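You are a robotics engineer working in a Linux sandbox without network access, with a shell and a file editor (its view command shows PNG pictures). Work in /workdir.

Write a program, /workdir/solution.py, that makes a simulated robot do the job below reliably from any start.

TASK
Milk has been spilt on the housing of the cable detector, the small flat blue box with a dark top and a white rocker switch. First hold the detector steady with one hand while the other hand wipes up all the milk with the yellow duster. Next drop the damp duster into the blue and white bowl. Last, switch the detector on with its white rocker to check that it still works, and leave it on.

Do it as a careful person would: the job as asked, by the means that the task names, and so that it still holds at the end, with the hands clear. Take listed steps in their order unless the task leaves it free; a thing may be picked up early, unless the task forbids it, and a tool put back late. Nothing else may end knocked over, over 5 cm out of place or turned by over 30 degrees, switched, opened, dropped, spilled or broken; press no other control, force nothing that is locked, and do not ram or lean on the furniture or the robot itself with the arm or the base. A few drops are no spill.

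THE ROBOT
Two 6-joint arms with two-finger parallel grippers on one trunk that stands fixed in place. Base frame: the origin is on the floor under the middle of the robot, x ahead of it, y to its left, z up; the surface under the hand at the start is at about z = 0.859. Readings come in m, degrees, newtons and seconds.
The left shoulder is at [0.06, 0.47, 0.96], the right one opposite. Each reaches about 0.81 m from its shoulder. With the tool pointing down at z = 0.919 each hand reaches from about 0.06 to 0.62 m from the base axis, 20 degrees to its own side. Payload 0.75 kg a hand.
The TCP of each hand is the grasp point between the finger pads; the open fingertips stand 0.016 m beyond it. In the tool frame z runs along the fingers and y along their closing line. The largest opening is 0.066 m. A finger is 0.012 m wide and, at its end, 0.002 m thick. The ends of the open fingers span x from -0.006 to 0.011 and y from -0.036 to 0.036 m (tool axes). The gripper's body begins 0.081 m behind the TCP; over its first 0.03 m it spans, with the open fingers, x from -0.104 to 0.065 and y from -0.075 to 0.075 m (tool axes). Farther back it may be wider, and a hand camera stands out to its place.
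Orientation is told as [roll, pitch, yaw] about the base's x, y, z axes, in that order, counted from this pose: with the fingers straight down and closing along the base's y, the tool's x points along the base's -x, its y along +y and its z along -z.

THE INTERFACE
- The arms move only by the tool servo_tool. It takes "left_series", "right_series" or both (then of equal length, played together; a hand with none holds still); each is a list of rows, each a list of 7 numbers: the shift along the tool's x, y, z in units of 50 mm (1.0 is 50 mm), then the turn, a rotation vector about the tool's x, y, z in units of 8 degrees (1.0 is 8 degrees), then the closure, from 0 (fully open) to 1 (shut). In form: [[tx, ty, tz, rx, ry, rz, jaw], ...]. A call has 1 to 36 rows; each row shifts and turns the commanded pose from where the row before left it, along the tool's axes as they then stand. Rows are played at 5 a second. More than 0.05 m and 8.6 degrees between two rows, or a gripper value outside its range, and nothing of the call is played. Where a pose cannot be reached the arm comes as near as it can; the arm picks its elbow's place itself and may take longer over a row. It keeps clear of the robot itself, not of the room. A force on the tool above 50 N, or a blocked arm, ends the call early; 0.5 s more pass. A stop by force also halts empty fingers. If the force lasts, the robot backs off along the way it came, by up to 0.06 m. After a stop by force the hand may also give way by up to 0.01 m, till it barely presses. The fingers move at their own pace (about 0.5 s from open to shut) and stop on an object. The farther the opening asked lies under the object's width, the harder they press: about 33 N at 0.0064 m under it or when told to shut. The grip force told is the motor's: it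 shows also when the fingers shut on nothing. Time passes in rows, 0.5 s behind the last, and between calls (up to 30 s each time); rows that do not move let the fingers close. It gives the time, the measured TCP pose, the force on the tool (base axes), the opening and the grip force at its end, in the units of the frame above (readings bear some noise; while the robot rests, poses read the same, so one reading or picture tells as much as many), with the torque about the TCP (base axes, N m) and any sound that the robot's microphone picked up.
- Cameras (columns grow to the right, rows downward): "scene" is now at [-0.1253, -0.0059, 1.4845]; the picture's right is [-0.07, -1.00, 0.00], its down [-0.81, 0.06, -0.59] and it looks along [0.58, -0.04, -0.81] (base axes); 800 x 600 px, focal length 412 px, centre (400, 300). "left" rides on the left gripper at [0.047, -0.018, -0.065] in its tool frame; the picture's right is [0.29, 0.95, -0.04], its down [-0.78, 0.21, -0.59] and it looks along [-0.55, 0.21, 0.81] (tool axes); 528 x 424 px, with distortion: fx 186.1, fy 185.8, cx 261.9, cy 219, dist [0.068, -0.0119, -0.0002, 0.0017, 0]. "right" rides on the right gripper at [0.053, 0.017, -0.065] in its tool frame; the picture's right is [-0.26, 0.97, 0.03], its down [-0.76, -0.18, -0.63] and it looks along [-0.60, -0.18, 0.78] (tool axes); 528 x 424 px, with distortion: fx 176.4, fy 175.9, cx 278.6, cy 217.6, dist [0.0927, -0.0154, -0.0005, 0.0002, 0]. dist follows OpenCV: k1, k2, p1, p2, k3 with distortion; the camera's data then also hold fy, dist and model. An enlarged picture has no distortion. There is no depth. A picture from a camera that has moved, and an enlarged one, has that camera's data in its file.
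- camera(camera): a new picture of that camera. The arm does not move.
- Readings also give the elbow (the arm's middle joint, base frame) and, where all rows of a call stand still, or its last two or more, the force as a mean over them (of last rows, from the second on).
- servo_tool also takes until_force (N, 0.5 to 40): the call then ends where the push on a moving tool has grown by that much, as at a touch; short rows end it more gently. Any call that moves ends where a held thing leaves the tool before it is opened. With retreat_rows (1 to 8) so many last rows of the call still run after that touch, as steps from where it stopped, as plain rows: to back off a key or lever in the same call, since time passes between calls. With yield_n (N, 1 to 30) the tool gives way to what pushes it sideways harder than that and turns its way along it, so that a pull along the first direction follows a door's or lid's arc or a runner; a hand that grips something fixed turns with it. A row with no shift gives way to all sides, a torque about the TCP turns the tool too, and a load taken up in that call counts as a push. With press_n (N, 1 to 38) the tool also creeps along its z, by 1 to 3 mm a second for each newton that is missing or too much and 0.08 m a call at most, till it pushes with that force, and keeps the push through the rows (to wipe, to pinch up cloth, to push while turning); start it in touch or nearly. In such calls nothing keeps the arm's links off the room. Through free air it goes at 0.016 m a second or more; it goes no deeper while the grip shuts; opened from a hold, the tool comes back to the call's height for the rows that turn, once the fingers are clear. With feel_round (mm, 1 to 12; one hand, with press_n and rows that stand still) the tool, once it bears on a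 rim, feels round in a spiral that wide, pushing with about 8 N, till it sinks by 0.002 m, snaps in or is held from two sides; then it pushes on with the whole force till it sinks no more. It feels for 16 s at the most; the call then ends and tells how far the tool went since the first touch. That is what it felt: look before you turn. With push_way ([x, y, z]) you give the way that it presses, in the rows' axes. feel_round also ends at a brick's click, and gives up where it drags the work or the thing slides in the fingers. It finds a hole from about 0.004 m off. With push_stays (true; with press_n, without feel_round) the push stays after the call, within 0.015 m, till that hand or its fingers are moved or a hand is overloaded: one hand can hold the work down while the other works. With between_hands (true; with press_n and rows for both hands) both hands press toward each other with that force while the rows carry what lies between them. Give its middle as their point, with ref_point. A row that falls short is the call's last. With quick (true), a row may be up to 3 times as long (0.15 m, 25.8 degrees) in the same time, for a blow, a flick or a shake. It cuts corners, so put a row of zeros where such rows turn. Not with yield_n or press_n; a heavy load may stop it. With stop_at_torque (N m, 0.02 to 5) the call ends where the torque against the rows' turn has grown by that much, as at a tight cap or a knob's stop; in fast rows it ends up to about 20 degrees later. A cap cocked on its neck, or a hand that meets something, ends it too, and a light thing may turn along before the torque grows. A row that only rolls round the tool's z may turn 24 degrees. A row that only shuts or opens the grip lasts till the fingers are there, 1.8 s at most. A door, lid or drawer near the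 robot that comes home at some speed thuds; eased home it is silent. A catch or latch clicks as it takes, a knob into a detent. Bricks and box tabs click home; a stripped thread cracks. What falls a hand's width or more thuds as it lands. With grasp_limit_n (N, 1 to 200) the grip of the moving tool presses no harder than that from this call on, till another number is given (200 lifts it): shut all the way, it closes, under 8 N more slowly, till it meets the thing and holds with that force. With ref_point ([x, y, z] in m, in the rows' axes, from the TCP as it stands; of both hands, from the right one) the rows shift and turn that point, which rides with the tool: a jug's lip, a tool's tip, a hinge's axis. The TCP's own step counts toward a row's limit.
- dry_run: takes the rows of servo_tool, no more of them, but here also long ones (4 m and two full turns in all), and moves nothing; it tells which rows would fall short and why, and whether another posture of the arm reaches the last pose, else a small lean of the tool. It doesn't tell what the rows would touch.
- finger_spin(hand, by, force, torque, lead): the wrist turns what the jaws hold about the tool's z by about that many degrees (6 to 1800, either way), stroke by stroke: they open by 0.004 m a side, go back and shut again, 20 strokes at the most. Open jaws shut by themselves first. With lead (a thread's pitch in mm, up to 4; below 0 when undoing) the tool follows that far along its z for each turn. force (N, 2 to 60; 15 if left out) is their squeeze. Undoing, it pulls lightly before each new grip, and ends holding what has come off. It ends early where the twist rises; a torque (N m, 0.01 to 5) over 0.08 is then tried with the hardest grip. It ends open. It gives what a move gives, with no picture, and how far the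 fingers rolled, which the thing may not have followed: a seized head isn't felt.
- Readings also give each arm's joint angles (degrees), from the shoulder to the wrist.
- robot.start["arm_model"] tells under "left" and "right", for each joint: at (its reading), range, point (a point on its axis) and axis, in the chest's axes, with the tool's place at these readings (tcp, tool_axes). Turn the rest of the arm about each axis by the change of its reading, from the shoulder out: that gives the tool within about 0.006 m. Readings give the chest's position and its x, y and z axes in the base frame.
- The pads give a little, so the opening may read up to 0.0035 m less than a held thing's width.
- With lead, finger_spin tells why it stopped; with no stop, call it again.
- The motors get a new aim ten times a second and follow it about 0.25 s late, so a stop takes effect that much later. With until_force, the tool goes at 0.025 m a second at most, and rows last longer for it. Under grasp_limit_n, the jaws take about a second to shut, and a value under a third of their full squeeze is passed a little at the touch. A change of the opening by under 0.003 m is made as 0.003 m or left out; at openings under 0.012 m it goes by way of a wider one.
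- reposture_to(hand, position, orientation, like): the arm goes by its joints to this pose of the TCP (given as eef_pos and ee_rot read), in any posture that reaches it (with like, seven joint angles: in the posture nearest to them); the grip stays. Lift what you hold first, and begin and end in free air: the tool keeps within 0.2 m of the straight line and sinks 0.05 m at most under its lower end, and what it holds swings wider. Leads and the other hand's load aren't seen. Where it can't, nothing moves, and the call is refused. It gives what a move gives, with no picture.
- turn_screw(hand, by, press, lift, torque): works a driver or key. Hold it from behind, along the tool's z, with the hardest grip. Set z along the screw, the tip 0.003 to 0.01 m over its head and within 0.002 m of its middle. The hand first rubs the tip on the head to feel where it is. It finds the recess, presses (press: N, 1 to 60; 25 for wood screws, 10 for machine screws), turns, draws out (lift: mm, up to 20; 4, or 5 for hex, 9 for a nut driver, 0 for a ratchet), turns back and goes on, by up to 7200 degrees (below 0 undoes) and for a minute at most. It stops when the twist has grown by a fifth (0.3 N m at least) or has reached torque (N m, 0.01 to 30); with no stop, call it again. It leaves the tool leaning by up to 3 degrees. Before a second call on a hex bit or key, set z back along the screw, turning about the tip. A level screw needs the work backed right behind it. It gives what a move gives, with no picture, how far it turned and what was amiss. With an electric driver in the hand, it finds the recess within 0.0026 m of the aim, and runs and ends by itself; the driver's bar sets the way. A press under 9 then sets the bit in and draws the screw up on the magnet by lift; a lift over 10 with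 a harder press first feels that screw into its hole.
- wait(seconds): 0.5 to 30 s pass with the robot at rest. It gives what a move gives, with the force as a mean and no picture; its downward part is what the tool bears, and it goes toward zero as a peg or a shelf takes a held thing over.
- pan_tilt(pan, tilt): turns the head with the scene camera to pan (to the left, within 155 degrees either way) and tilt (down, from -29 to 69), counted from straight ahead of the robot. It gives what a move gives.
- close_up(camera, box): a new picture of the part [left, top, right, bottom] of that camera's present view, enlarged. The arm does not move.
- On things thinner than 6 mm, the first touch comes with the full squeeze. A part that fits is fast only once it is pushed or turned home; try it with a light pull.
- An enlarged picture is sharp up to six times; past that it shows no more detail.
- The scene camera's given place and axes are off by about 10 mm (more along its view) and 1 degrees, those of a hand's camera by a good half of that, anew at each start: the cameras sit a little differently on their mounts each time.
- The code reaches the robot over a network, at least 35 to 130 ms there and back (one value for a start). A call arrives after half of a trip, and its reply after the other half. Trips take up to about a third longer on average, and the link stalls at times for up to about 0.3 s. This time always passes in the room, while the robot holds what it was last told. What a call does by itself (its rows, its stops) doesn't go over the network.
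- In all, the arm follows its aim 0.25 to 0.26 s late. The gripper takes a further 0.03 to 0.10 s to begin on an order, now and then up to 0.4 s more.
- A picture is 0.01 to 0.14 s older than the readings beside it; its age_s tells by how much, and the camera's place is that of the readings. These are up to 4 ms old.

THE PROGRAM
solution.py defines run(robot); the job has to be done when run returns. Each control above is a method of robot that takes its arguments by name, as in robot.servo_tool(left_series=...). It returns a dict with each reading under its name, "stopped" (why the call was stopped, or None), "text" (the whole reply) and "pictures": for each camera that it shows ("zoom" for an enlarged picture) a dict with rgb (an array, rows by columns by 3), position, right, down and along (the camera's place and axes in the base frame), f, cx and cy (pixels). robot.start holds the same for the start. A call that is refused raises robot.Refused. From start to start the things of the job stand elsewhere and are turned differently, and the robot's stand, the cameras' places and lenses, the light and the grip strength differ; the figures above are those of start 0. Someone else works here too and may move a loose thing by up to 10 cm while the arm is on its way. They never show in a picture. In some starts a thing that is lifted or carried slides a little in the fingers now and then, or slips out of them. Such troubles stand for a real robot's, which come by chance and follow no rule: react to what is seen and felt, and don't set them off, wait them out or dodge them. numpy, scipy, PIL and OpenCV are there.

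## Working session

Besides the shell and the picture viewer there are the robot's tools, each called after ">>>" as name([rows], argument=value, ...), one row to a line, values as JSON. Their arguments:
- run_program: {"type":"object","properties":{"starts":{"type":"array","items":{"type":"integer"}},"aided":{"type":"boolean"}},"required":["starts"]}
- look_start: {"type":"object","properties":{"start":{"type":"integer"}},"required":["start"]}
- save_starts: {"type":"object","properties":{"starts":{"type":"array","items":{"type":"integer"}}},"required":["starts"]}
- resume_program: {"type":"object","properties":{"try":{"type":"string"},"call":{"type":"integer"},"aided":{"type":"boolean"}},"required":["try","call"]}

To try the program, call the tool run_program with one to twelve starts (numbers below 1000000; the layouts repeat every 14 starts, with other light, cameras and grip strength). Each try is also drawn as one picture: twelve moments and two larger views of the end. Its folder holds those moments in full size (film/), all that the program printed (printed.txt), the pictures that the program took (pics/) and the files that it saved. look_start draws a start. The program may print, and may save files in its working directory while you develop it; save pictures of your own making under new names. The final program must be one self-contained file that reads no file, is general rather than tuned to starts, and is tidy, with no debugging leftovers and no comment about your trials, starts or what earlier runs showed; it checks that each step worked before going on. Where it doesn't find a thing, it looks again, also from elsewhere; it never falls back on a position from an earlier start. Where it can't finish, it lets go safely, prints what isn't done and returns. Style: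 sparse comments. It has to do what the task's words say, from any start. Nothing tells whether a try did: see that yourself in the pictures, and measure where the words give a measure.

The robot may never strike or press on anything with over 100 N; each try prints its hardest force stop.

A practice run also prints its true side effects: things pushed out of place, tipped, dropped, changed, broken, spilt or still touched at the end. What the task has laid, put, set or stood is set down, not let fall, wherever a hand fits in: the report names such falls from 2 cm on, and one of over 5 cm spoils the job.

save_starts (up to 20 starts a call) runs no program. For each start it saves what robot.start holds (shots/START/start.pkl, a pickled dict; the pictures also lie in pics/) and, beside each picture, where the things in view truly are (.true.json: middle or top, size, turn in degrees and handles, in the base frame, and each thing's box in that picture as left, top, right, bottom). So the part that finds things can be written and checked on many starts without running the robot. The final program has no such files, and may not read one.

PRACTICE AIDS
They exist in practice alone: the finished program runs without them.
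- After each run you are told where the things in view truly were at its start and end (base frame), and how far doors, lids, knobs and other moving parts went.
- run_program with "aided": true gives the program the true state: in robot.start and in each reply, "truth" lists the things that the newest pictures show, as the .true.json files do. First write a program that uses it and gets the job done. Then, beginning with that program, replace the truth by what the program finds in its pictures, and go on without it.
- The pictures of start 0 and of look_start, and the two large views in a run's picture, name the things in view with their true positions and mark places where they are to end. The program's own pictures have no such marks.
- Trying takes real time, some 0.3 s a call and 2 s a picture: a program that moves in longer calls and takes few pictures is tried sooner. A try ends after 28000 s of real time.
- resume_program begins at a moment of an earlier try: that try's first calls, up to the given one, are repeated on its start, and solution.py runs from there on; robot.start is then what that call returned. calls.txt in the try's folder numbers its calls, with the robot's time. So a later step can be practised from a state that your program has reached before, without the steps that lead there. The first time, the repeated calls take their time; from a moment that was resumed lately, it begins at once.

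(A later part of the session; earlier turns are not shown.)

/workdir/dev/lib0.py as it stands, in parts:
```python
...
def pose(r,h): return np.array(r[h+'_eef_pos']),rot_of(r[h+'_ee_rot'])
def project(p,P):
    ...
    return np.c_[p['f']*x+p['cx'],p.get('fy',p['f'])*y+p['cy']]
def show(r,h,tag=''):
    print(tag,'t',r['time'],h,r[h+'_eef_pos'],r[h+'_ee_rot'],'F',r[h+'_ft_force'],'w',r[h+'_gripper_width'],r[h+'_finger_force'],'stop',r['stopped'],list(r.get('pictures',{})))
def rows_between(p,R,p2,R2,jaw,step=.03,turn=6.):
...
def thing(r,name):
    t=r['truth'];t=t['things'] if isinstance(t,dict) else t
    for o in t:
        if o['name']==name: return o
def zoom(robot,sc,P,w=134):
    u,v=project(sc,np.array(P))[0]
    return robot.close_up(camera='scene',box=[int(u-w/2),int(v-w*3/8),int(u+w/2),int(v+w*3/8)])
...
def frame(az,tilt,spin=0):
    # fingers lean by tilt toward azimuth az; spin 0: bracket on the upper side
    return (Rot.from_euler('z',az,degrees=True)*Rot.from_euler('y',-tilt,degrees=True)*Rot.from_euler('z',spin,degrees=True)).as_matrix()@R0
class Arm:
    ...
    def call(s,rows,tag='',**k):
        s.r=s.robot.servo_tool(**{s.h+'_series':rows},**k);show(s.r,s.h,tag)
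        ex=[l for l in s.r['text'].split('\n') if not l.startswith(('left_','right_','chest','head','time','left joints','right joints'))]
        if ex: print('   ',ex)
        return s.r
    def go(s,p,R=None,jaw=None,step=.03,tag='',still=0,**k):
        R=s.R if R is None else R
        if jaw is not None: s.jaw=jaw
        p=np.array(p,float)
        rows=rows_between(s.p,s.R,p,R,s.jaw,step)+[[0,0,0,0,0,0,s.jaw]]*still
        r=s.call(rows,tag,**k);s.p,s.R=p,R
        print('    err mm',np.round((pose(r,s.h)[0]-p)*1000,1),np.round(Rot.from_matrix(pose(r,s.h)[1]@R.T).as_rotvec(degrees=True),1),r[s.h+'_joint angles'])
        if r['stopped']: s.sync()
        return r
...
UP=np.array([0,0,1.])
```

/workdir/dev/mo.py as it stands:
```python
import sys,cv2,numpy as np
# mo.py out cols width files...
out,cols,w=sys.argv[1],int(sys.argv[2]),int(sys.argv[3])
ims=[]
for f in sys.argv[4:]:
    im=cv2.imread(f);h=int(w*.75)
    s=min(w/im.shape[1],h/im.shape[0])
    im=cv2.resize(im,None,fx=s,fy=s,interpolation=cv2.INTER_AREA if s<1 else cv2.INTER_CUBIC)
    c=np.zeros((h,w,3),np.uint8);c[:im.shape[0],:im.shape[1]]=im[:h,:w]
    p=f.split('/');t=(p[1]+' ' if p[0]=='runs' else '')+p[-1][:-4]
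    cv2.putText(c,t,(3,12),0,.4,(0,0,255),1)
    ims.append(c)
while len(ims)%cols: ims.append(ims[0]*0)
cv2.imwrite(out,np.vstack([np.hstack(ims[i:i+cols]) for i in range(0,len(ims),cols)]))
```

View /workdir/dev/v.png

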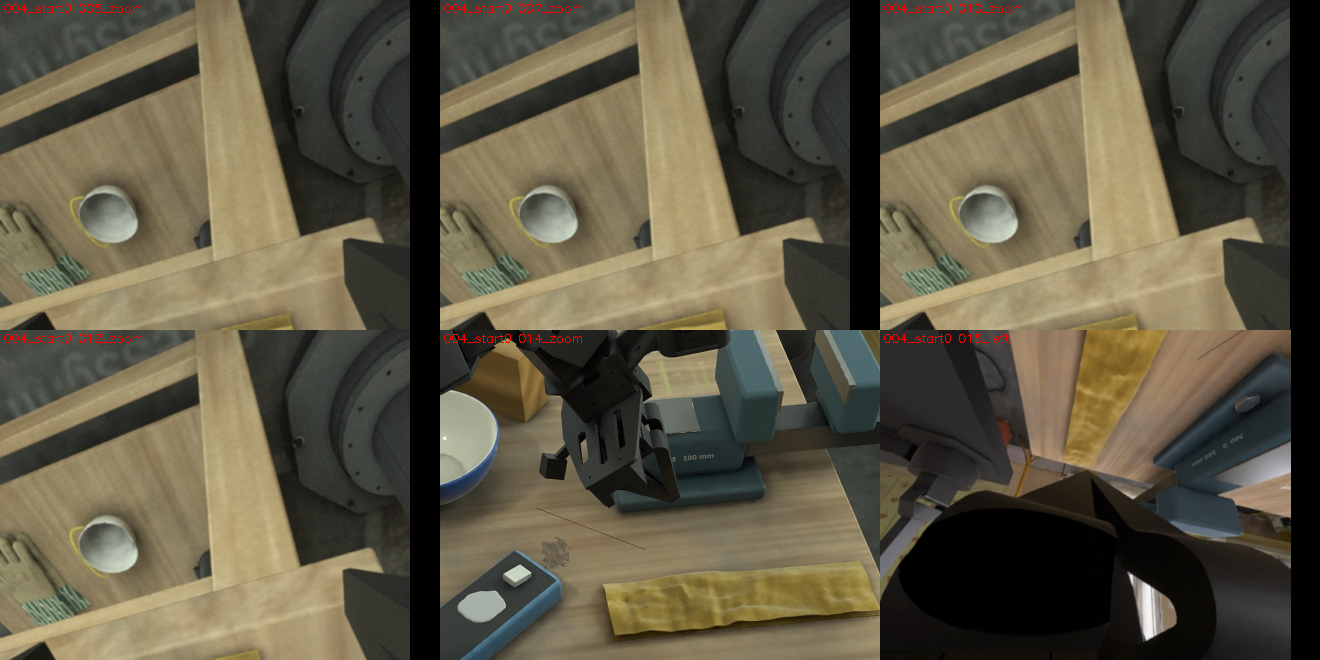

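```bash
cd /workdir && cat > dev/e3.py <<'E'
def run(robot):
    global show,print
    import builtins
    show=lambda *a,**k:None
    print=lambda *a,**k:None
    s=robot.start
    det=thing(s,'cable detector');du=thing(s,'yellow duster')
    L,Rr=Arm(robot,'left'),Arm(robot,'right')
    park={'left':([.25,.47,1.12],frame(0,0)),'right':([.25,-.47,1.12],frame(0,0))}
    L.go(*park['left']);Rr.go(*park['right'])
    robot.pan_tilt(pan=0,tilt=48)
    out={'start':{k:v for k,v in s.items() if k!='pictures'},'hand':[]}
    r=robot.camera(camera='scene');sc=out['scene']=r['pictures']['scene'];out['truth']=r['truth']
    out['wide']=robot.close_up(camera='scene',box=[200,140,600,440])['pictures']['zoom']
    out['det']=zoom(robot,sc,det['centre'])['pictures']['zoom']
    d=np.array(det['centre']);c=np.array(du['centre'])
    for A,sg in((L,-1),(Rr,1)):
        plan=[(d,[-.06,0,.2],0,0,0),(d,[-.05,-.06*sg,.12],50*sg,0,0),(d,[-.03,-.04*sg,.1],60*sg,15,0),(d,[0,0,.1],60*sg,32,0),(d,[0,0,.06],60*sg,45,0),(d,[0,0,.1],60*sg,32,60),(d,[0,0,.1],60*sg,32,-60),(d,[0,0,.08],95*sg,40,0),(d,[0,0,.08],30*sg,40,0)]
        plan+=[(c,[0,.01,.08],-86,36,0),(c,[0,.1,.12],-86,25,0)] if sg<0 else [(c,[0,0,.1],0,0,0),(c,[0,0,.1],90,0,0),(c,[0,0,.1],170,0,0)]
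        for b,o,az,t,sp in plan:
            A.go(b+o,frame(az,t,sp),step=.04)
            p=robot.camera(camera=A.h)['pictures'][A.h]
            out['hand'].append((A.h,{k:v for k,v in A.r.items() if k not in('pictures','truth')},p))
        A.go(A.p+[-.05,0,.1],frame(60*sg,20));A.go(*park[A.h],step=.04)
    pickle.dump(out,open('cal.pkl','wb'))
E
cat dev/lib0.py dev/e3.py > solution.py
```

```text
(no output)
```

>>> run_program(starts=[0,7,5], aided=true)

```text
start 0: the program ran to its end; ended at 81 s after 56 calls; force stops 0; side effects: none; picture: runs/005_start0/film.png
truly, at the start (base frame, m): yellow duster middle [0.359, -0.152, 0.86], its own corners [[0.333, -0.283, 0.86], [0.333, -0.282, 0.862], [0.318, -0.027, 0.862], [0.316, -0.025, 0.86]], 53% lying open; cable detector middle [0.364, 0.094, 0.874], turned 135.0 degrees; cereal bowl middle [0.566, 0.158, 0.891], turned 162.0 degrees; cable detector switch middle [0.396, 0.061, 0.893], turned to -12.0 degrees (shut -12.0, open 12.0); vice jaw middle [0.58, -0.282, 0.959], slid to 0.0 (shut 0.0, open 0.064); moisture meter middle [0.304, 0.455, 0.872], turned -98.0 degrees
truly, at the end (base frame, m): yellow duster middle [0.359, -0.152, 0.86], its own corners [[0.333, -0.283, 0.86], [0.333, -0.282, 0.862], [0.318, -0.027, 0.862], [0.316, -0.025, 0.86]], 53% lying open; cable detector middle [0.364, 0.094, 0.874], turned 135.0 degrees; cereal bowl middle [0.566, 0.158, 0.891], turned 162.0 degrees; cable detector switch middle [0.396, 0.061, 0.893], turned to -12.0 degrees (shut -12.0, open 12.0); moisture meter switch middle [0.31, 0.501, 0.889], turned to -12.0 degrees (shut -12.0, open 12.0); moisture meter middle [0.304, 0.455, 0.872], turned -98.0 degrees; pipe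 press middle [0.341, 0.701, 1.016], turned -172.0 degrees; pipe press battery middle [0.349, 0.7, 0.885], turned -172.0 degrees; painted skirting length middle [0.554, 0.49, 0.87], turned -90.0 degrees
truly, parts that move: cable detector switch turns from -12 (shut) to 12 (open) degrees: -12 at the start, -12 to -12 on the way, -12 at the end; vice jaw slides from 0 (shut) to 64 (open) mm: 0 at the start, 0 to 0 on the way, 0 at the end; moisture meter switch turns from -12 (shut) to 12 (open) degrees: -12 at the start, -12 to -12 on the way, -12 at the end; vice handle turns from 0 (shut) to 2880 (open) degrees: 0 at the start, 0 to 0 on the way, 0 at the end; press jaw slides from 0 (shut) to 18 (open) mm: -0 at the start, -0 to -0 on the way, -0 at the end; pipe press trigger slides from 0 (shut) to 8 (open) mm: -0 at the start, -0 to -0 on the way, -0 at the end

start 7: the program ran to its end; ended at 79 s after 56 calls; force stops 0; side effects: none; picture: runs/005_start7/film.png
truly, at the start (base frame, m): yellow duster middle [0.297, -0.148, 0.867], its own corners [[0.257, -0.276, 0.867], [0.258, -0.275, 0.869], [0.27, -0.02, 0.869], [0.268, -0.018, 0.867]], 53% lying open; cable detector middle [0.315, 0.082, 0.881], turned -92.0 degrees; cereal bowl middle [0.483, 0.126, 0.9], turned 168.0 degrees; cable detector switch middle [0.317, 0.127, 0.9], turned to -12.0 degrees (shut -12.0, open 12.0); vice jaw middle [0.503, -0.3, 0.966], slid to 0.0 (shut 0.0, open 0.064); moisture meter middle [0.311, 0.461, 0.879], turned -53.0 degrees; moisture meter switch middle [0.283, 0.498, 0.896], turned to -12.0 degrees (shut -12.0, open 12.0); oak block middle [0.653, 0.021, 0.908], turned 42.0 degrees; vice handle middle [0.529, -0.382, 0.91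], turned to 0.0 degrees (shut 0.0, open 2880.0)
truly, at the end (base frame, m): yellow duster middle [0.297, -0.148, 0.867], its own corners [[0.257, -0.276, 0.867], [0.258, -0.275, 0.869], [0.27, -0.02, 0.869], [0.268, -0.018, 0.867]], 53% lying open; cable detector middle [0.315, 0.082, 0.881], turned -92.0 degrees; cereal bowl middle [0.483, 0.126, 0.9], turned 168.0 degrees; cable detector switch middle [0.317, 0.127, 0.9], turned to -12.0 degrees (shut -12.0, open 12.0); moisture meter switch middle [0.283, 0.498, 0.896], turned to -12.0 degrees (shut -12.0, open 12.0); moisture meter middle [0.311, 0.461, 0.879], turned -53.0 degrees; press jaw middle [0.283, 0.724, 1.066], slid to -0.0 (shut 0.0, open 0.018); pipe press trigger middle [0.344, 0.699, 1.02], slid to -0.0 (shut 0.0, open 0.008); pipe press middle [0.369, 0.703, 1.023], turned -178.0 degrees; pipe press battery middle [0.376, 0.7, 0.892], turned -178.0 degrees; vice jaw middle [0.503, -0.3, 0.966], slid to 0.0 (shut 0.0, open 0.064); vice handle middle [0.529, -0.382, 0.91], turned to 0.0 degrees (shut 0.0, open 2880.0); painted skirting length middle [0.558, 0.456, 0.877], turned -100.0 degrees; brad nailer middle [0.365, 0.861, 1.032], turned 177.0 degrees
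truly, parts that move: cable detector switch turns from -12 (shut) to 12 (open) degrees: -12 at the start, -12 to -12 on the way, -12 at the end; vice jaw slides from 0 (shut) to 64 (open) mm: 0 at the start, 0 to 0 on the way, 0 at the end; moisture meter switch turns from -12 (shut) to 12 (open) degrees: -12 at the start, -12 to -12 on the way, -12 at the end; vice handle turns from 0 (shut) to 2880 (open) degrees: 0 at the start, 0 to 0 on the way, 0 at the end; pipe press trigger slides from 0 (shut) to 8 (open) mm: -0 at the start, -0 to -0 on the way, -0 at the end; press jaw slides from 0 (shut) to 18 (open) mm: -0 at the start, -0 to -0 on the way, -0 at the end; brad nailer trigger slides from 0 (shut) to 8 (open) mm: -0 at the start, -0 to -0 on the way, -0 at the end

start 5: the program ran to its end; ended at 79 s after 56 calls; force stops 0; side effects: none; picture: runs/005_start5/film.png
truly, at the start (base frame, m): yellow duster middle [0.421, -0.129, 0.854], its own corners [[0.398, -0.261, 0.853], [0.398, -0.26, 0.855], [0.378, -0.005, 0.855], [0.376, -0.003, 0.853]], 53% lying open; cable detector middle [0.409, 0.118, 0.867], turned -39.0 degrees; cereal bowl middle [0.716, 0.226, 0.887], turned 0.0 degrees; cable detector switch middle [0.374, 0.147, 0.886], turned to -12.0 degrees (shut -12.0, open 12.0); moisture meter middle [0.362, 0.501, 0.865], turned -130.0 degrees; moisture meter switch middle [0.391, 0.537, 0.882], turned to -12.0 degrees (shut -12.0, open 12.0); vice jaw middle [0.645, -0.254, 0.952], slid to 0.0 (shut 0.0, open 0.064)
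truly, at the end (base frame, m): yellow duster middle [0.421, -0.129, 0.854], its own corners [[0.398, -0.261, 0.853], [0.398, -0.26, 0.855], [0.378, -0.005, 0.855], [0.376, -0.003, 0.853]], 53% lying open; cable detector middle [0.409, 0.118, 0.867], turned -39.0 degrees; cereal bowl middle [0.716, 0.226, 0.887], turned 0.0 degrees; cable detector switch middle [0.374, 0.147, 0.886], turned to -12.0 degrees (shut -12.0, open 12.0); press jaw middle [0.3, 0.734, 1.053], slid to -0.0 (shut 0.0, open 0.018); moisture meter middle [0.362, 0.501, 0.865], turned -130.0 degrees; moisture meter switch middle [0.391, 0.537, 0.882], turned to -12.0 degrees (shut -12.0, open 12.0); pipe press trigger middle [0.364, 0.717, 1.007], slid to -0.0 (shut 0.0, open 0.008); pipe press middle [0.388, 0.724, 1.009], turned -171.0 degrees; pipe press battery middle [0.395, 0.723, 0.878], turned -171.0 degrees; brad nailer middle [0.364, 0.88, 1.019], turned -176.0 degrees
truly, parts that move: cable detector switch turns from -12 (shut) to 12 (open) degrees: -12 at the start, -12 to -12 on the way, -12 at the end; moisture meter switch turns from -12 (shut) to 12 (open) degrees: -12 at the start, -12 to -12 on the way, -12 at the end; vice jaw slides from 0 (shut) to 64 (open) mm: 0 at the start, 0 to 0 on the way, 0 at the end; pipe press trigger slides from 0 (shut) to 8 (open) mm: -0 at the start, -0 to -0 on the way, -0 at the end; press jaw slides from 0 (shut) to 18 (open) mm: -0 at the start, -0 to -0 on the way, -0 at the end; vice handle turns from 0 (shut) to 2880 (open) degrees: 0 at the start, 0 to 0 on the way, 0 at the end; brad nailer trigger slides from 0 (shut) to 8 (open) mm: -0 at the start, -0 to -0 on the way, -0 at the end
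```

```bash
cd /workdir && cat > dev/c1.py <<'E'
import sys;sys.path.insert(0,'dev')
from lib0 import *
def ortho(p,c,half,z,res):
    xs=c[0]+half[0]-np.arange(int(2*half[0]/res))*res;ys=c[1]+half[1]-np.arange(int(2*half[1]/res))*res
    X,Y=np.meshgrid(xs,ys,indexing='ij')
    P=np.c_[X.ravel(),Y.ravel(),np.full(X.size,z)]
    uv=project(p,P);d=P-p['position'];uv[(d@p['along'])<.35*np.linalg.norm(d,axis=1)]=-9
    uv=uv.astype(np.float32).reshape(*X.shape,2)
    return cv2.remap(p['rgb'],uv[...,0]-.5,uv[...,1]-.5,cv2.INTER_LINEAR)
if __name__=='__main__':
    rows=[]
    for s in (0,7,5):
        d=pickle.load(open(f'runs/005_start{s}/cal.pkl','rb'))
        det=thing(d,'cable detector');z=det['foot_top_z'][0]
        c=[det['centre'][0]+.03,-.02]
        rows.append(np.hstack([ortho(p,c,[.2,.3],z,.0016) for p in (d['wide'],d['hand'][0][2],d['hand'][10][2],d['hand'][14][2])]))
    cv2.imwrite('dev/v.png',np.vstack(rows)[...,::-1])
E
python3 dev/c1.py
```

```text
(no output)
```

View /workdir/dev/v.png

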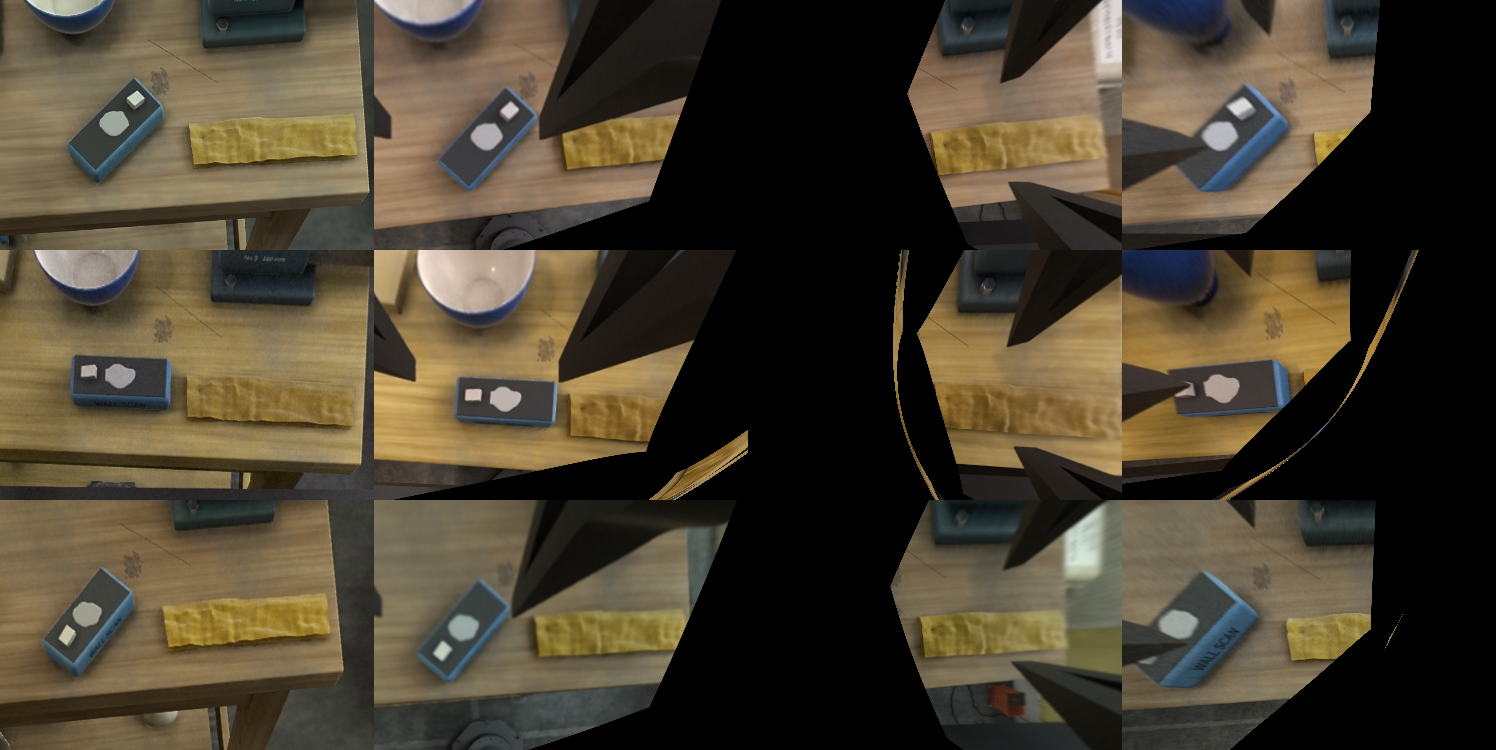

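```bash
cd /workdir && cat > dev/c2.py <<'E'
import sys;sys.path.insert(0,'dev')
from c1 import *
from scipy import ndimage as ndi
def local(p,c,yaw,half=(.1,.06),res=.0004):
    a=np.radians(yaw);e=np.array([np.cos(a),np.sin(a),0]);f=np.array([-e[1],e[0],0])
    U,V=np.meshgrid(np.arange(-half[0],half[0],res),np.arange(half[1],-half[1],-res))
    P=c+U.ravel()[:,None]*e+V.ravel()[:,None]*f
    uv=project(p,P).astype(np.float32).reshape(*U.shape,2)
    return cv2.remap(p['rgb'],uv[...,0]-.5,uv[...,1]-.5,cv2.INTER_LINEAR),P.reshape(*U.shape,3)
ims=[]
for s in (0,7,5):
    d=pickle.load(open(f'runs/005_start{s}/cal.pkl','rb'))
    det=thing(d,'cable detector');c=np.array(det['centre'])+[0,0,.0155];c0=c.copy()
    for it in range(2):
        im,P=local(d['det'],c,det['yaw'])
        g=cv2.GaussianBlur(im,(0,0),1.5).astype(float)
        ref=np.median(g[130:170,340:380].reshape(-1,3),0)
        m=np.linalg.norm(g-ref,axis=2)<20
        m=ndi.binary_opening(m,iterations=2)
        lab,n=ndi.label(m);m=lab==np.argmax(np.bincount(lab.ravel())[1:])+1
        (x,y),(w,h),a=cv2.minAreaRect(np.argwhere(m)[:,::-1].astype(np.float32))
        c=P[int(y),int(x)]
    print(s,ref,w*.4,h*.4,a,(c-c0)*1000)
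    for k in range(0,500,25): im[-6:,k]=255
    for k in range(0,300,25): im[k,:6]=255
    ims.append(im)
cv2.imwrite('dev/v.png',np.hstack(ims)[...,::-1])
E
python3 dev/c2.py
```

```text
0 [55. 60. 57.] 138.97830810546876 57.67905883789063 0.32740089297294617 [ 7.63675324 -1.41421356  0.        ]
7 [55. 55. 56.] 139.68936767578126 58.31705932617188 0.5025816559791565 [6.50777968 2.97469387 0.        ]
5 [59. 60. 54.] 57.64158935546875 138.73365478515626 89.66097259521484 [18.40487116 17.00766644  0.        ]
```

View /workdir/dev/v.png

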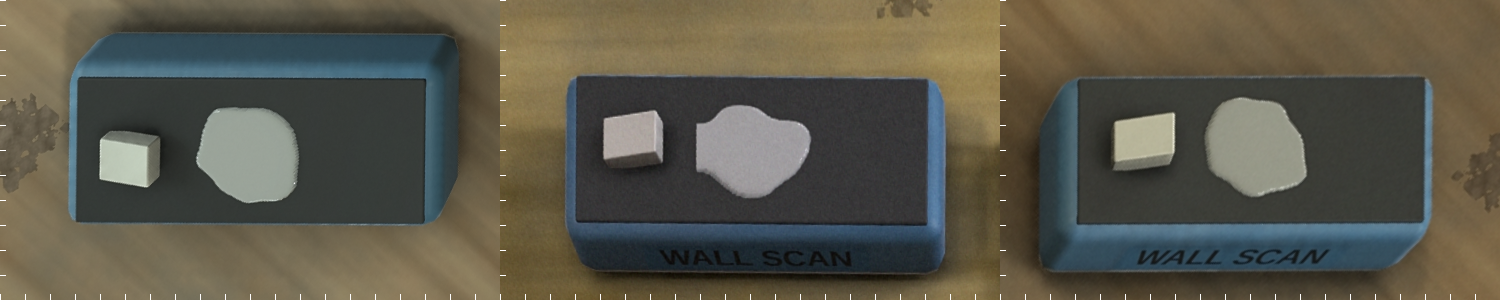

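```bash
cd /workdir && cat > dev/c3.py <<'E'
import sys;sys.path.insert(0,'dev')
from lib0 import *
from scipy.optimize import least_squares
from scipy import ndimage as ndi
def moved(p,x,piv):
    Q=Rot.from_rotvec(x[3:]).as_matrix();q=dict(p)
    q['position']=piv+Q@(p['position']-piv)+x[:3]
    for k in('right','down','along'):q[k]=Q@p[k]
    return q
def samp(p,P,img=None):
    sh=P.shape[:-1];P=P.reshape(-1,3)
    uv=project(p,P);d=P-p['position'];uv[(d@p['along'])<.5*np.linalg.norm(d,axis=1)]=-9
    uv=uv.astype(np.float32).reshape(*sh,2)
    return cv2.remap(p['rgb'] if img is None else img,uv[...,0]-.5,uv[...,1]-.5,cv2.INTER_LINEAR)
def feat(im,res):
    g=np.log(im.astype(np.float32)+8)
    return cv2.GaussianBlur(g,(0,0),1)-cv2.GaussianBlur(g,(0,0),6)
def register(ref,p,planes,piv):
    x=np.zeros(6)
    for res,rad in((.002,12),(.0015,6),(.001,4),(.001,3)):
        q=moved(p,x,piv);A=[];B=[];W=[]
        for c,half,ok in planes:
            X,Y=np.meshgrid(np.arange(-half[0],half[0],res),np.arange(-half[1],half[1],res),indexing='ij')
            P=np.dstack([X,Y,0*X])+c
            a,b=samp(ref,P),samp(q,P);val=ndi.minimum_filter((b.max(2)>0)&ok(P),25)
            a,b=feat(a,res),feat(b,res);h=10
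            for i in range(h+rad,len(a)-h-rad,8):
                for j in range(h+rad,a.shape[1]-h-rad,8):
                    if not val[i,j]:continue
                    m=cv2.matchTemplate(a[i-h-rad:i+h+rad+1,j-h-rad:j+h+rad+1],b[i-h:i+h+1,j-h:j+h+1],cv2.TM_CCOEFF_NORMED)
                    u,v=np.unravel_index(m.argmax(),m.shape)
                    if m[u,v]<.6 or min(u,v)==0 or max(u,v)==2*rad:continue
                    g=np.array([m[u+1,v]-m[u-1,v],m[u,v+1]-m[u,v-1]])/2
                    hx=(m[u+1,v+1]+m[u-1,v-1]-m[u+1,v-1]-m[u-1,v+1])/4
                    H=-np.array([[m[u+1,v]+m[u-1,v]-2*m[u,v],hx],[hx,m[u,v+1]+m[u,v-1]-2*m[u,v]]])
                    w,V=np.linalg.eigh(H)
                    if w[0]<=0:continue
                    o=np.clip(np.linalg.solve(H,g),-1,1)+[u-rad,v-rad]
                    A.append(P[i,j]+[*(o*res),0]);B.append(P[i,j]);W.append((V*np.sqrt(w/(1.05-m[u,v]))).T)
        if len(A)<8:return x*np.nan,0,x
        A,B,W=map(np.array,(A,B,W))
        ray=(B-q['position'])@Rot.from_rotvec(x[3:]).as_matrix()
        def f(x):
            o=moved(p,x,piv)['position'];d=ray@Rot.from_rotvec(x[3:]).as_matrix().T
            hit=o+d*((A[:,2]-o[2])/d[:,2])[:,None]
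            return np.r_[np.einsum('nij,nj->ni',W,(hit-A)[:,:2]/res).ravel(),x[:3]/.04,x[3:]/.25]
        for sc in((3,1,.4) if rad>6 else(.4,)):
            s=least_squares(f,x,loss='cauchy',f_scale=sc,x_scale=[.01]*3+[.05]*3);x=s.x
    n=(np.abs(s.fun[:-6].reshape(-1,2)).max(1)<.6).sum()
    return x,n,np.sqrt(np.diag(np.linalg.inv(s.jac.T@s.jac)))*.5
if __name__=='__main__':
  np.set_printoptions(precision=1,suppress=True,linewidth=150)
  for s in (0,7,5):
    d=pickle.load(open(f'runs/005_start{s}/cal.pkl','rb'))
    det=thing(d,'cable detector');z=det['foot_top_z'][0];c=np.array(det['centre'])
    ref=dict(d['wide']);ref['position']=ref['position']-np.array({0:[7.6,-1.4,0],7:[6.5,3,0],5:[18.4,17,0]}[s])/1000
    a=np.radians(det['yaw']);e=np.array([np.cos(a),np.sin(a),0]);g=np.array([-e[1],e[0],0])
    ins=lambda P,m:(abs((P-c)@e)<.07+m)&(abs((P-c)@g)<.029+m)
    planes=[(np.array([c[0]+.03,0,z+.001]),(.17,.33),lambda P:~ins(P,.02)),(c+[0,0,.0155],(.13,.13),lambda P:ins(P,.022))]
    res=[]
    for i,(h,r,p) in enumerate(d['hand']):
        t,R=pose(r,h)
        x,n,sd=register(ref,p,planes,t);res.append((h,r,x,n,sd))
        if s==0 or i in(0,3,9,10,11,14): print(s,i,h[0],n,'dp',x[:3]*1000,'rot base',np.degrees(x[3:]),'tool',np.degrees(R.T@x[3:]),'sd',np.degrees(sd[3:]).max().round(1),np.array(r[h+'_joint angles'])[[0,1,3,4,5,6]].astype(int))
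    pickle.dump(res,open(f'dev/reg{s}.pkl','wb'))
E
time python3 dev/c3.py
```

```text
0 0 l 765 dp [3.  1.9 1.7] rot base [-0.7  0.6 -2.7] tool [0.7 0.6 2.7] sd 0.0 [56 18 62  0 99 56]
0 1 l 726 dp [ 2.6 -3.7  0.3] rot base [-0.5  1.  -2.3] tool [1.  0.2 2.3] sd 0.0 [51 11 89  0 80  1]
0 2 l 432 dp [ 3.1 -4.6  0.1] rot base [-0.   0.1 -2.3] tool [0.6 0.  2.2] sd 0.0 [ 49   8  98   3  59 -11]
0 3 l 442 dp [ 4.2 -3.1  5. ] rot base [ 0.2 -0.1 -2.2] tool [1.  0.1 2. ] sd 0.0 [ 48   8 102  10  39 -17]
0 4 l 213 dp [ 4.  -2.3  5.7] rot base [ 0.8 -0.8 -1.6] tool [0.4 0.3 1.9] sd 0.1 [ 47   8 116  40  14 -49]
0 5 l 474 dp [6.7 2.1 1.1] rot base [-0.2 -0.8 -2.1] tool [0.8 0.2 2.1] sd 0.1 [ 48   8 103  10  38  41]
0 6 l 199 dp [-2.1 -7.2 -3.5] rot base [ 0.5 -1.7 -2.2] tool [-0.5  0.1  2.8] sd 0.1 [ 48   8 103   9  38 -77]
0 7 l 121 dp [ 3.  -3.6 10.2] rot base [ 1.2  0.4 -1. ] tool [1.1 1.1 0.5] sd 0.1 [ 38  13 101  44  49 -82]
0 8 l 303 dp [8.1 0.6 0.6] rot base [ 1.3 -0.9 -1.6] tool [-0.2 -0.2  2.3] sd 0.1 [ 58   7 110 -36  30  54]
0 9 l 193 dp [ 1.3 -5.2  3.7] rot base [-0.2 -0.4 -2.6] tool [ 1.2 -0.2  2.4] sd 0.1 [ 59  51  37  17  59 -30]
0 10 l 207 dp [ 3.4 -5.2 -6.3] rot base [-1.7 -1.6 -3.9] tool [ 0.2 -1.8  4.2] sd 0.1 [ 56  39  53  13  67 -32]
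0 11 r 619 dp [1.9 0.3 0.8] rot base [ 0.5 -1.  -0.5] tool [-0.5 -1.   0.5] sd 0.1 [ 63  44  13   0 121  63]
0 12 r 570 dp [ 3.5  3.7 -3.1] rot base [ 0.9 -1.1  0.1] tool [ 0.2 -1.4 -0.1] sd 0.1 [58 22 71  0 87  8]
0 13 r 404 dp [1.8 4.4 2.3] rot base [ 0.9 -0.4  0.3] tool [-0.2 -1.  -0.2] sd 0.1 [57 18 83  0 65 -3]
0 14 r 408 dp [1.2 6.5 4.2] rot base [ 0.7 -0.6  0. ] tool [ 0.2 -0.9 -0.1] sd 0.0 [56 18 87  2 43 -4]
0 15 r 155 dp [1.1 8.7 4.3] rot base [ 0.3 -0.9  0. ] tool [ 0.4 -0.7 -0.4] sd 0.1 [ 56  17 103   9  15 -12]
0 16 r 388 dp [-4.8  7.7  3.5] rot base [ 0.5 -0.3 -0. ] tool [ 0.5 -0.3 -0. ] sd 0.0 [ 56  17  88   2  42 -64]
0 17 r 393 dp [ 5.7  2.3 -0.4] rot base [ 0.8 -1.2  0.1] tool [-0.8 -1.  -0.4] sd 0.1 [56 17 88  3 43 54]
0 18 r 330 dp [-2.7  7.3  4.8] rot base [ 0.2 -0.3 -0.2] tool [ 0.4 -0.2 -0.1] sd 0.0 [ 47  20  89  40  48 -69]
0 19 r 400 dp [3.  5.6 4.4] rot base [ 0.8 -0.8  0.2] tool [-0.3 -1.1  0.1] sd 0.0 [ 65  17  93 -34  39  56]
0 20 r 192 dp [  9.1  -7.  -10.8] rot base [ 1.5 -2.7  0.5] tool [-1.5 -2.7 -0.5] sd 0.2 [ 36   2 105   0  72  35]
0 21 r 372 dp [ 0.1  6.7 -1.6] rot base [ 0.3 -0.7 -0.2] tool [ 0.7 -0.3  0.2] sd 0.0 [ 35   2 105   0  72 -54]
0 22 r 94 dp [-0.3  1.6 -2.7] rot base [ 0.1  3.5 -0.9] tool [-0.5 -3.4  0.9] sd 0.3 [  35    2  105    0   72 -134]
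7 0 l 446 dp [ 7.4 -1.1  4.6] rot base [ 2.8 -2.7  2.1] tool [-2.8 -2.7 -2.1] sd 0.1 [63 14 66  0 99 63]
7 3 l 379 dp [ 3.5 -3.   4.9] rot base [ 1.8 -0.8 -0.8] tool [-0.9  1.2  1.5] sd 0.1 [ 55   4 106   3  38  -6]
7 9 l 131 dp [  0.8 -11.1  -5.9] rot base [ 2.3 -2.9  0.2] tool [-2.6  2.1  1.6] sd 0.2 [ 65  40  56  15  50 -27]
7 10 l 199 dp [ 3.4 -8.9 -5.9] rot base [ 2.2 -3.1  0.4] tool [-3.1  2.   1. ] sd 0.1 [ 62  30  66  11  62 -27]
7 11 r 630 dp [-4.1 -5.5  9. ] rot base [ 0.5  3.1 -5. ] tool [-0.4  3.1  5. ] sd 0.0 [ 67  44  14   0 120  67]
7 14 r 404 dp [-1.4 -9.9  1.5] rot base [ 2.1  5.  -6.4] tool [-1.3  0.6  8.2] sd 0.0 [62 17 88 -1 43  2]
5 0 l 526 dp [ -8.3 -12.4   8.8] rot base [-2.1  1.   1.6] tool [ 2.1  1.  -1.6] sd 0.1 [50 19 61  0 98 50]
5 3 l 98 dp [-10.1  -0.3  13.5] rot base [ 1.1 -0.6  2.3] tool [-2.1  0.6 -1.4] sd 0.1 [ 41  11  99  15  40 -28]
5 9 l 176 dp [1.6 3.  3.4] rot base [-3.2 -0.8  0.4] tool [-0.7 -3.2 -0. ] sd 0.1 [ 53  64  13  19  71 -33]
5 10 l 108 dp [ -5.6 -13.3  -1.2] rot base [ 2.  -2.8  4.9] tool [-4.7  1.7 -3.3] sd 0.2 [ 49  45  43  15  73 -38]
5 11 r 565 dp [-2.9 -7.  -0.5] rot base [-0.  -1.1  2.2] tool [ 0.  -1.1 -2.2] sd 0.0 [ 58  44  14   0 120  59]
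5 14 r 424 dp [-2.4 -8.8  0.3] rot base [-0.9 -1.4  1.8] tool [ 0.5  0.1 -2.4] sd 0.0 [ 52  19  85   6  44 -11]
real	2m13.671s
user	2m49.447s
sys	0m1.335s
```

```bash
cd /workdir && python3 - <<'E'
s=open('dev/lib0.py').read()
s=s.replace("        print('    err mm',np.round((pose(r,s.h)[0]-p)*1000,1),np.round(Rot.from_matrix(pose(r,s.h)[1]@R.T).as_rotvec(degrees=True),1),r[s.h+'_joint angles'])\n","")
s=s.replace("def show(r,h,tag=''):\n    print(tag,'t',r['time'],h,","def show(r,h,tag=''):\n    if tag or r['stopped']: print(tag,h[0],").replace(",'stop',r['stopped'],list(r.get('pictures',{})))",",r['stopped'] or '')")
open('dev/lib0.py','w').write(s)
E
cat > dev/e2.py <<'E'
def pinch(robot,A,R,jaw,force,tipx):
    r=robot.camera(camera='scene');sc=r['pictures']['scene']
    c=np.array(thing(r,'yellow duster')['centre'])
    g=c-R@np.array([tipx,0,.016])
    A.go(g+UP*.06,R,jaw=jaw)
    A.go(g,step=.01)
    way=[float(v) for v in R.T@-UP]
    A.call([[0,0,0,0,0,0,jaw]]*12+[[0,0,0,0,0,0,jaw+(1-jaw)*k/6] for k in range(1,7)]+[[0,0,0,0,0,0,1]]*3,'shut',press_n=force,push_way=way);A.jaw=1
    A.p=A.p-UP*.02
    A.go(g+UP*.06,step=.015,tag='lift')
    A.p=pose(A.r,A.h)[0]
    r=zoom(robot,sc,c+UP*.04,200)
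    d=thing(r,'yellow duster');print(jaw,force,'moved',np.round(np.array(d['centre'])-c,3),d['top_z'])
    if d['top_z']>c[2]+.025:
        A.go(g+[0,.1,.18],step=.02,tag='up')
        zoom(robot,sc,A.p-UP*.05,220);robot.camera(camera=A.h)
        return True
    A.go(g+[0,.15 if A.h=='left' else -.1,.15],jaw=0)
def run(robot):
    s=robot.start
    L,Rr=Arm(robot,'left'),Arm(robot,'right')
    pan=s['head pan, tilt'][0]
    if pan==-4.1:
        Rr.go([.25,-.47,1.1],frame(0,0))
        for R,jaw,f in ((frame(-86,36),0,10),(frame(-86,36),0,22),(frame(-86,36,4),.3,22)):
            if pinch(robot,L,R,jaw,f,.011):break
    else:
        L.go([.25,.47,1.1],frame(0,0))
        R=frame(4,0) if pan==-15.5 else frame(94,0)
        for f in (8,20):
            if pinch(robot,Rr,R,0,f,0):break
    robot.pan_tilt(pan=0,tilt=-20)
E
cat dev/lib0.py dev/e2.py > solution.py
```

```text
(no output)
```

>>> run_program(starts=[0,14,28], aided=true)

```text
start 0: the program ran to its end; ended at 22 s after 11 calls; force stops 0; side effects: bench rag is still touched; picture: runs/006_start0/film.png
truly, at the start (base frame, m): yellow duster middle [0.359, -0.152, 0.86], its own corners [[0.333, -0.283, 0.86], [0.333, -0.282, 0.862], [0.318, -0.027, 0.862], [0.316, -0.025, 0.86]], 53% lying open; cable detector middle [0.364, 0.094, 0.874], turned 135.0 degrees; cereal bowl middle [0.566, 0.158, 0.891], turned 162.0 degrees; cable detector switch middle [0.396, 0.061, 0.893], turned to -12.0 degrees (shut -12.0, open 12.0); vice jaw middle [0.58, -0.282, 0.959], slid to 0.0 (shut 0.0, open 0.064); moisture meter middle [0.304, 0.455, 0.872], turned -98.0 degrees
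truly, at the end (base frame, m): yellow duster middle [0.364, -0.059, 1.015], its own corners [[0.333, -0.119, 0.961], [0.331, -0.126, 0.966], [0.333, 0.009, 0.97], [0.332, 0.004, 0.965]], 21% lying open; cable detector middle [0.364, 0.094, 0.874], turned 135.0 degrees; cereal bowl middle [0.566, 0.158, 0.891], turned 162.0 degrees; cable detector switch middle [0.396, 0.061, 0.893], turned to -12.0 degrees (shut -12.0, open 12.0); vice jaw middle [0.58, -0.282, 0.959], slid to 0.0 (shut 0.0, open 0.064); oak block middle [0.713, 0.092, 0.901], turned 56.0 degrees; vice handle middle [0.614, -0.36, 0.903], turned to 0.0 degrees (shut 0.0, open 2880.0)
truly, parts that move: cable detector switch turns from -12 (shut) to 12 (open) degrees: -12 at the start, -12 to -12 on the way, -12 at the end; vice jaw slides from 0 (shut) to 64 (open) mm: 0 at the start, 0 to 0 on the way, 0 at the end; vice handle turns from 0 (shut) to 2880 (open) degrees: 0 at the start, 0 to 0 on the way, 0 at the end
shut l [0.3566, -0.1606, 0.8803] [0.7, -38.8, -86.5] F [-0.8, -2.1, 13.2] w 0.0034 32.7 
lift l [0.3568, -0.151, 0.9244] [-0.4, -35.2, -86.0] F [-11.0, 17.0, -4.8] w 0.0031 33.3 
0 10 moved [-0.001  0.     0.036] 0.93
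up l [0.363, -0.0575, 1.0498] [-0.9, -34.6, -85.4] F [15.4, -22.3, 6.0] w 0.0031 32.8

start 14: the program ran to its end; ended at 30 s after 11 calls; force stops 0; side effects: bench rag is still touched; picture: runs/006_start14/film.png
truly, at the start (base frame, m): yellow duster middle [0.359, -0.152, 0.86], its own corners [[0.333, -0.283, 0.86], [0.333, -0.283, 0.862], [0.318, -0.028, 0.862], [0.316, -0.026, 0.86]], 53% lying open; cable detector middle [0.364, 0.093, 0.874], turned 135.0 degrees; cereal bowl middle [0.566, 0.157, 0.891], turned 162.0 degrees; cable detector switch middle [0.396, 0.061, 0.893], turned to -12.0 degrees (shut -12.0, open 12.0); vice jaw middle [0.58, -0.282, 0.959], slid to 0.0 (shut 0.0, open 0.064); moisture meter middle [0.304, 0.455, 0.872], turned -98.0 degrees; moisture meter switch middle [0.31, 0.501, 0.889], turned to -12.0 degrees (shut -12.0, open 12.0)
truly, at the end (base frame, m): yellow duster middle [0.355, -0.049, 1.01], its own corners [[0.327, -0.057, 0.945], [0.32, -0.079, 0.957], [0.311, -0.032, 0.955], [0.321, -0.049, 0.944]], 14% lying open; cable detector middle [0.364, 0.093, 0.874], turned 135.0 degrees; cereal bowl middle [0.566, 0.157, 0.891], turned 162.0 degrees; cable detector switch middle [0.396, 0.061, 0.893], turned to -12.0 degrees (shut -12.0, open 12.0); moisture meter switch middle [0.31, 0.501, 0.889], turned to -12.0 degrees (shut -12.0, open 12.0); moisture meter middle [0.304, 0.455, 0.872], turned -98.0 degrees; pipe press middle [0.342, 0.701, 1.016], turned -172.0 degrees; pipe press battery middle [0.35, 0.7, 0.885], turned -172.0 degrees; vice jaw middle [0.58, -0.282, 0.959], slid to 0.0 (shut 0.0, open 0.064); painted skirting length middle [0.554, 0.49, 0.87], turned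 -90.0 degrees; brad nailer middle [0.321, 0.858, 1.025], turned -177.0 degrees; oak block middle [0.713, 0.092, 0.901], turned 56.0 degrees; vice handle middle [0.614, -0.361, 0.903], turned to 0.0 degrees (shut 0.0, open 2880.0); brad nailer battery middle [0.315, 0.858, 0.885], turned -177.0 degrees
truly, parts that move: cable detector switch turns from -12 (shut) to 12 (open) degrees: -12 at the start, -12 to -12 on the way, -12 at the end; vice jaw slides from 0 (shut) to 64 (open) mm: 0 at the start, 0 to 0 on the way, 0 at the end; moisture meter switch turns from -12 (shut) to 12 (open) degrees: -12 at the start, -12 to -12 on the way, -12 at the end; vice handle turns from 0 (shut) to 2880 (open) degrees: 0 at the start, 0 to 0 on the way, 0 at the end
shut r [0.363, -0.149, 0.8767] [1.1, -1.2, 4.0] F [2.6, 1.4, 12.8] w 0.009 3.2 
lift r [0.3569, -0.154, 0.9309] [-1.0, 1.4, 4.1] F [-1.4, -1.0, -8.5] w 0.0048 19.6 
0 8 moved [-0.008  0.002  0.025] 0.941
up r [0.3612, -0.0521, 1.0709] [0.2, -0.1, 4.2] F [-15.6, -22.3, -13.3] w 0.0048 19.2

start 28: the program ran to its end; ended at 25 s after 11 calls; force stops 0; side effects: bench rag is still touched; picture: runs/006_start28/film.png
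truly, at the start (base frame, m): yellow duster middle [0.359, -0.152, 0.86], its own corners [[0.333, -0.283, 0.86], [0.333, -0.282, 0.862], [0.318, -0.027, 0.862], [0.316, -0.025, 0.86]], 53% lying open; cable detector middle [0.364, 0.094, 0.874], turned 135.0 degrees; cereal bowl middle [0.566, 0.158, 0.891], turned 162.0 degrees; cable detector switch middle [0.396, 0.061, 0.893], turned to -12.0 degrees (shut -12.0, open 12.0); vice jaw middle [0.58, -0.282, 0.959], slid to 0.0 (shut 0.0, open 0.064); moisture meter middle [0.304, 0.455, 0.872], turned -98.0 degrees
truly, at the end (base frame, m): yellow duster middle [0.36, -0.054, 0.99], its own corners [[0.349, -0.084, 0.905], [0.317, -0.018, 0.972], [0.288, -0.006, 0.995], [0.345, -0.013, 0.907]], 28% lying open; cable detector middle [0.364, 0.094, 0.874], turned 135.0 degrees; cereal bowl middle [0.566, 0.158, 0.891], turned 162.0 degrees; cable detector switch middle [0.396, 0.061, 0.893], turned to -12.0 degrees (shut -12.0, open 12.0); moisture meter switch middle [0.31, 0.501, 0.889], turned to -12.0 degrees (shut -12.0, open 12.0); moisture meter middle [0.304, 0.455, 0.872], turned -98.0 degrees; pipe press trigger middle [0.317, 0.695, 1.013], slid to -0.0 (shut 0.0, open 0.008); pipe press middle [0.341, 0.701, 1.016], turned -172.0 degrees; pipe press battery middle [0.349, 0.7, 0.885], turned -172.0 degrees; vice jaw middle [0.58, -0.282, 0.959], slid to 0.0 (shut 0.0, open 0.064); painted skirting length middle [0.554, 0.49, 0.87], turned -90.0 degrees; brad nailer trigger middle [0.283, 0.856, 1.013], slid to -0.0 (shut 0.0, open 0.008); brad nailer middle [0.321, 0.858, 1.025], turned -177.0 degrees; oak block middle [0.713, 0.092, 0.901], turned 56.0 degrees; brad nailer battery middle [0.315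, 0.858, 0.885], turned -177.0 degrees
truly, parts that move: cable detector switch turns from -12 (shut) to 12 (open) degrees: -12 at the start, -12 to -12 on the way, -12 at the end; vice jaw slides from 0 (shut) to 64 (open) mm: 0 at the start, 0 to 0 on the way, 0 at the end; moisture meter switch turns from -12 (shut) to 12 (open) degrees: -12 at the start, -12 to -12 on the way, -12 at the end; pipe press trigger slides from 0 (shut) to 8 (open) mm: -0 at the start, -0 to -0 on the way, -0 at the end; press jaw slides from 0 (shut) to 18 (open) mm: -0 at the start, -0 to -0 on the way, -0 at the end; vice handle turns from 0 (shut) to 2880 (open) degrees: 0 at the start, 0 to 0 on the way, 0 at the end; brad nailer trigger slides from 0 (shut) to 8 (open) mm: -0 at the start, -0 to -0 on the way, -0 at the end
shut r [0.3596, -0.1466, 0.877] [-0.6, -1.4, 94.1] F [6.8, 10.4, 15.4] w 0.0036 6.4 
lift r [0.3561, -0.1534, 0.9327] [1.4, 0.9, 94.3] F [0.0, -1.2, -9.0] w 0.0025 3.4 
0 8 moved [-0.005 -0.008  0.021] 0.925
up r [0.3617, -0.0518, 1.072] [0.0, -0.2, 94.2] F [-15.1, -21.8, -12.0] w 0.0025 3.2
```

```bash
cd /workdir && python3 dev/mo.py dev/v.png 3 440 $(for s in 0 14 28; do ls runs/006_start$s/pics/*.png | grep -v '000_\|scene'; done)
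```

```text
(no output)
```

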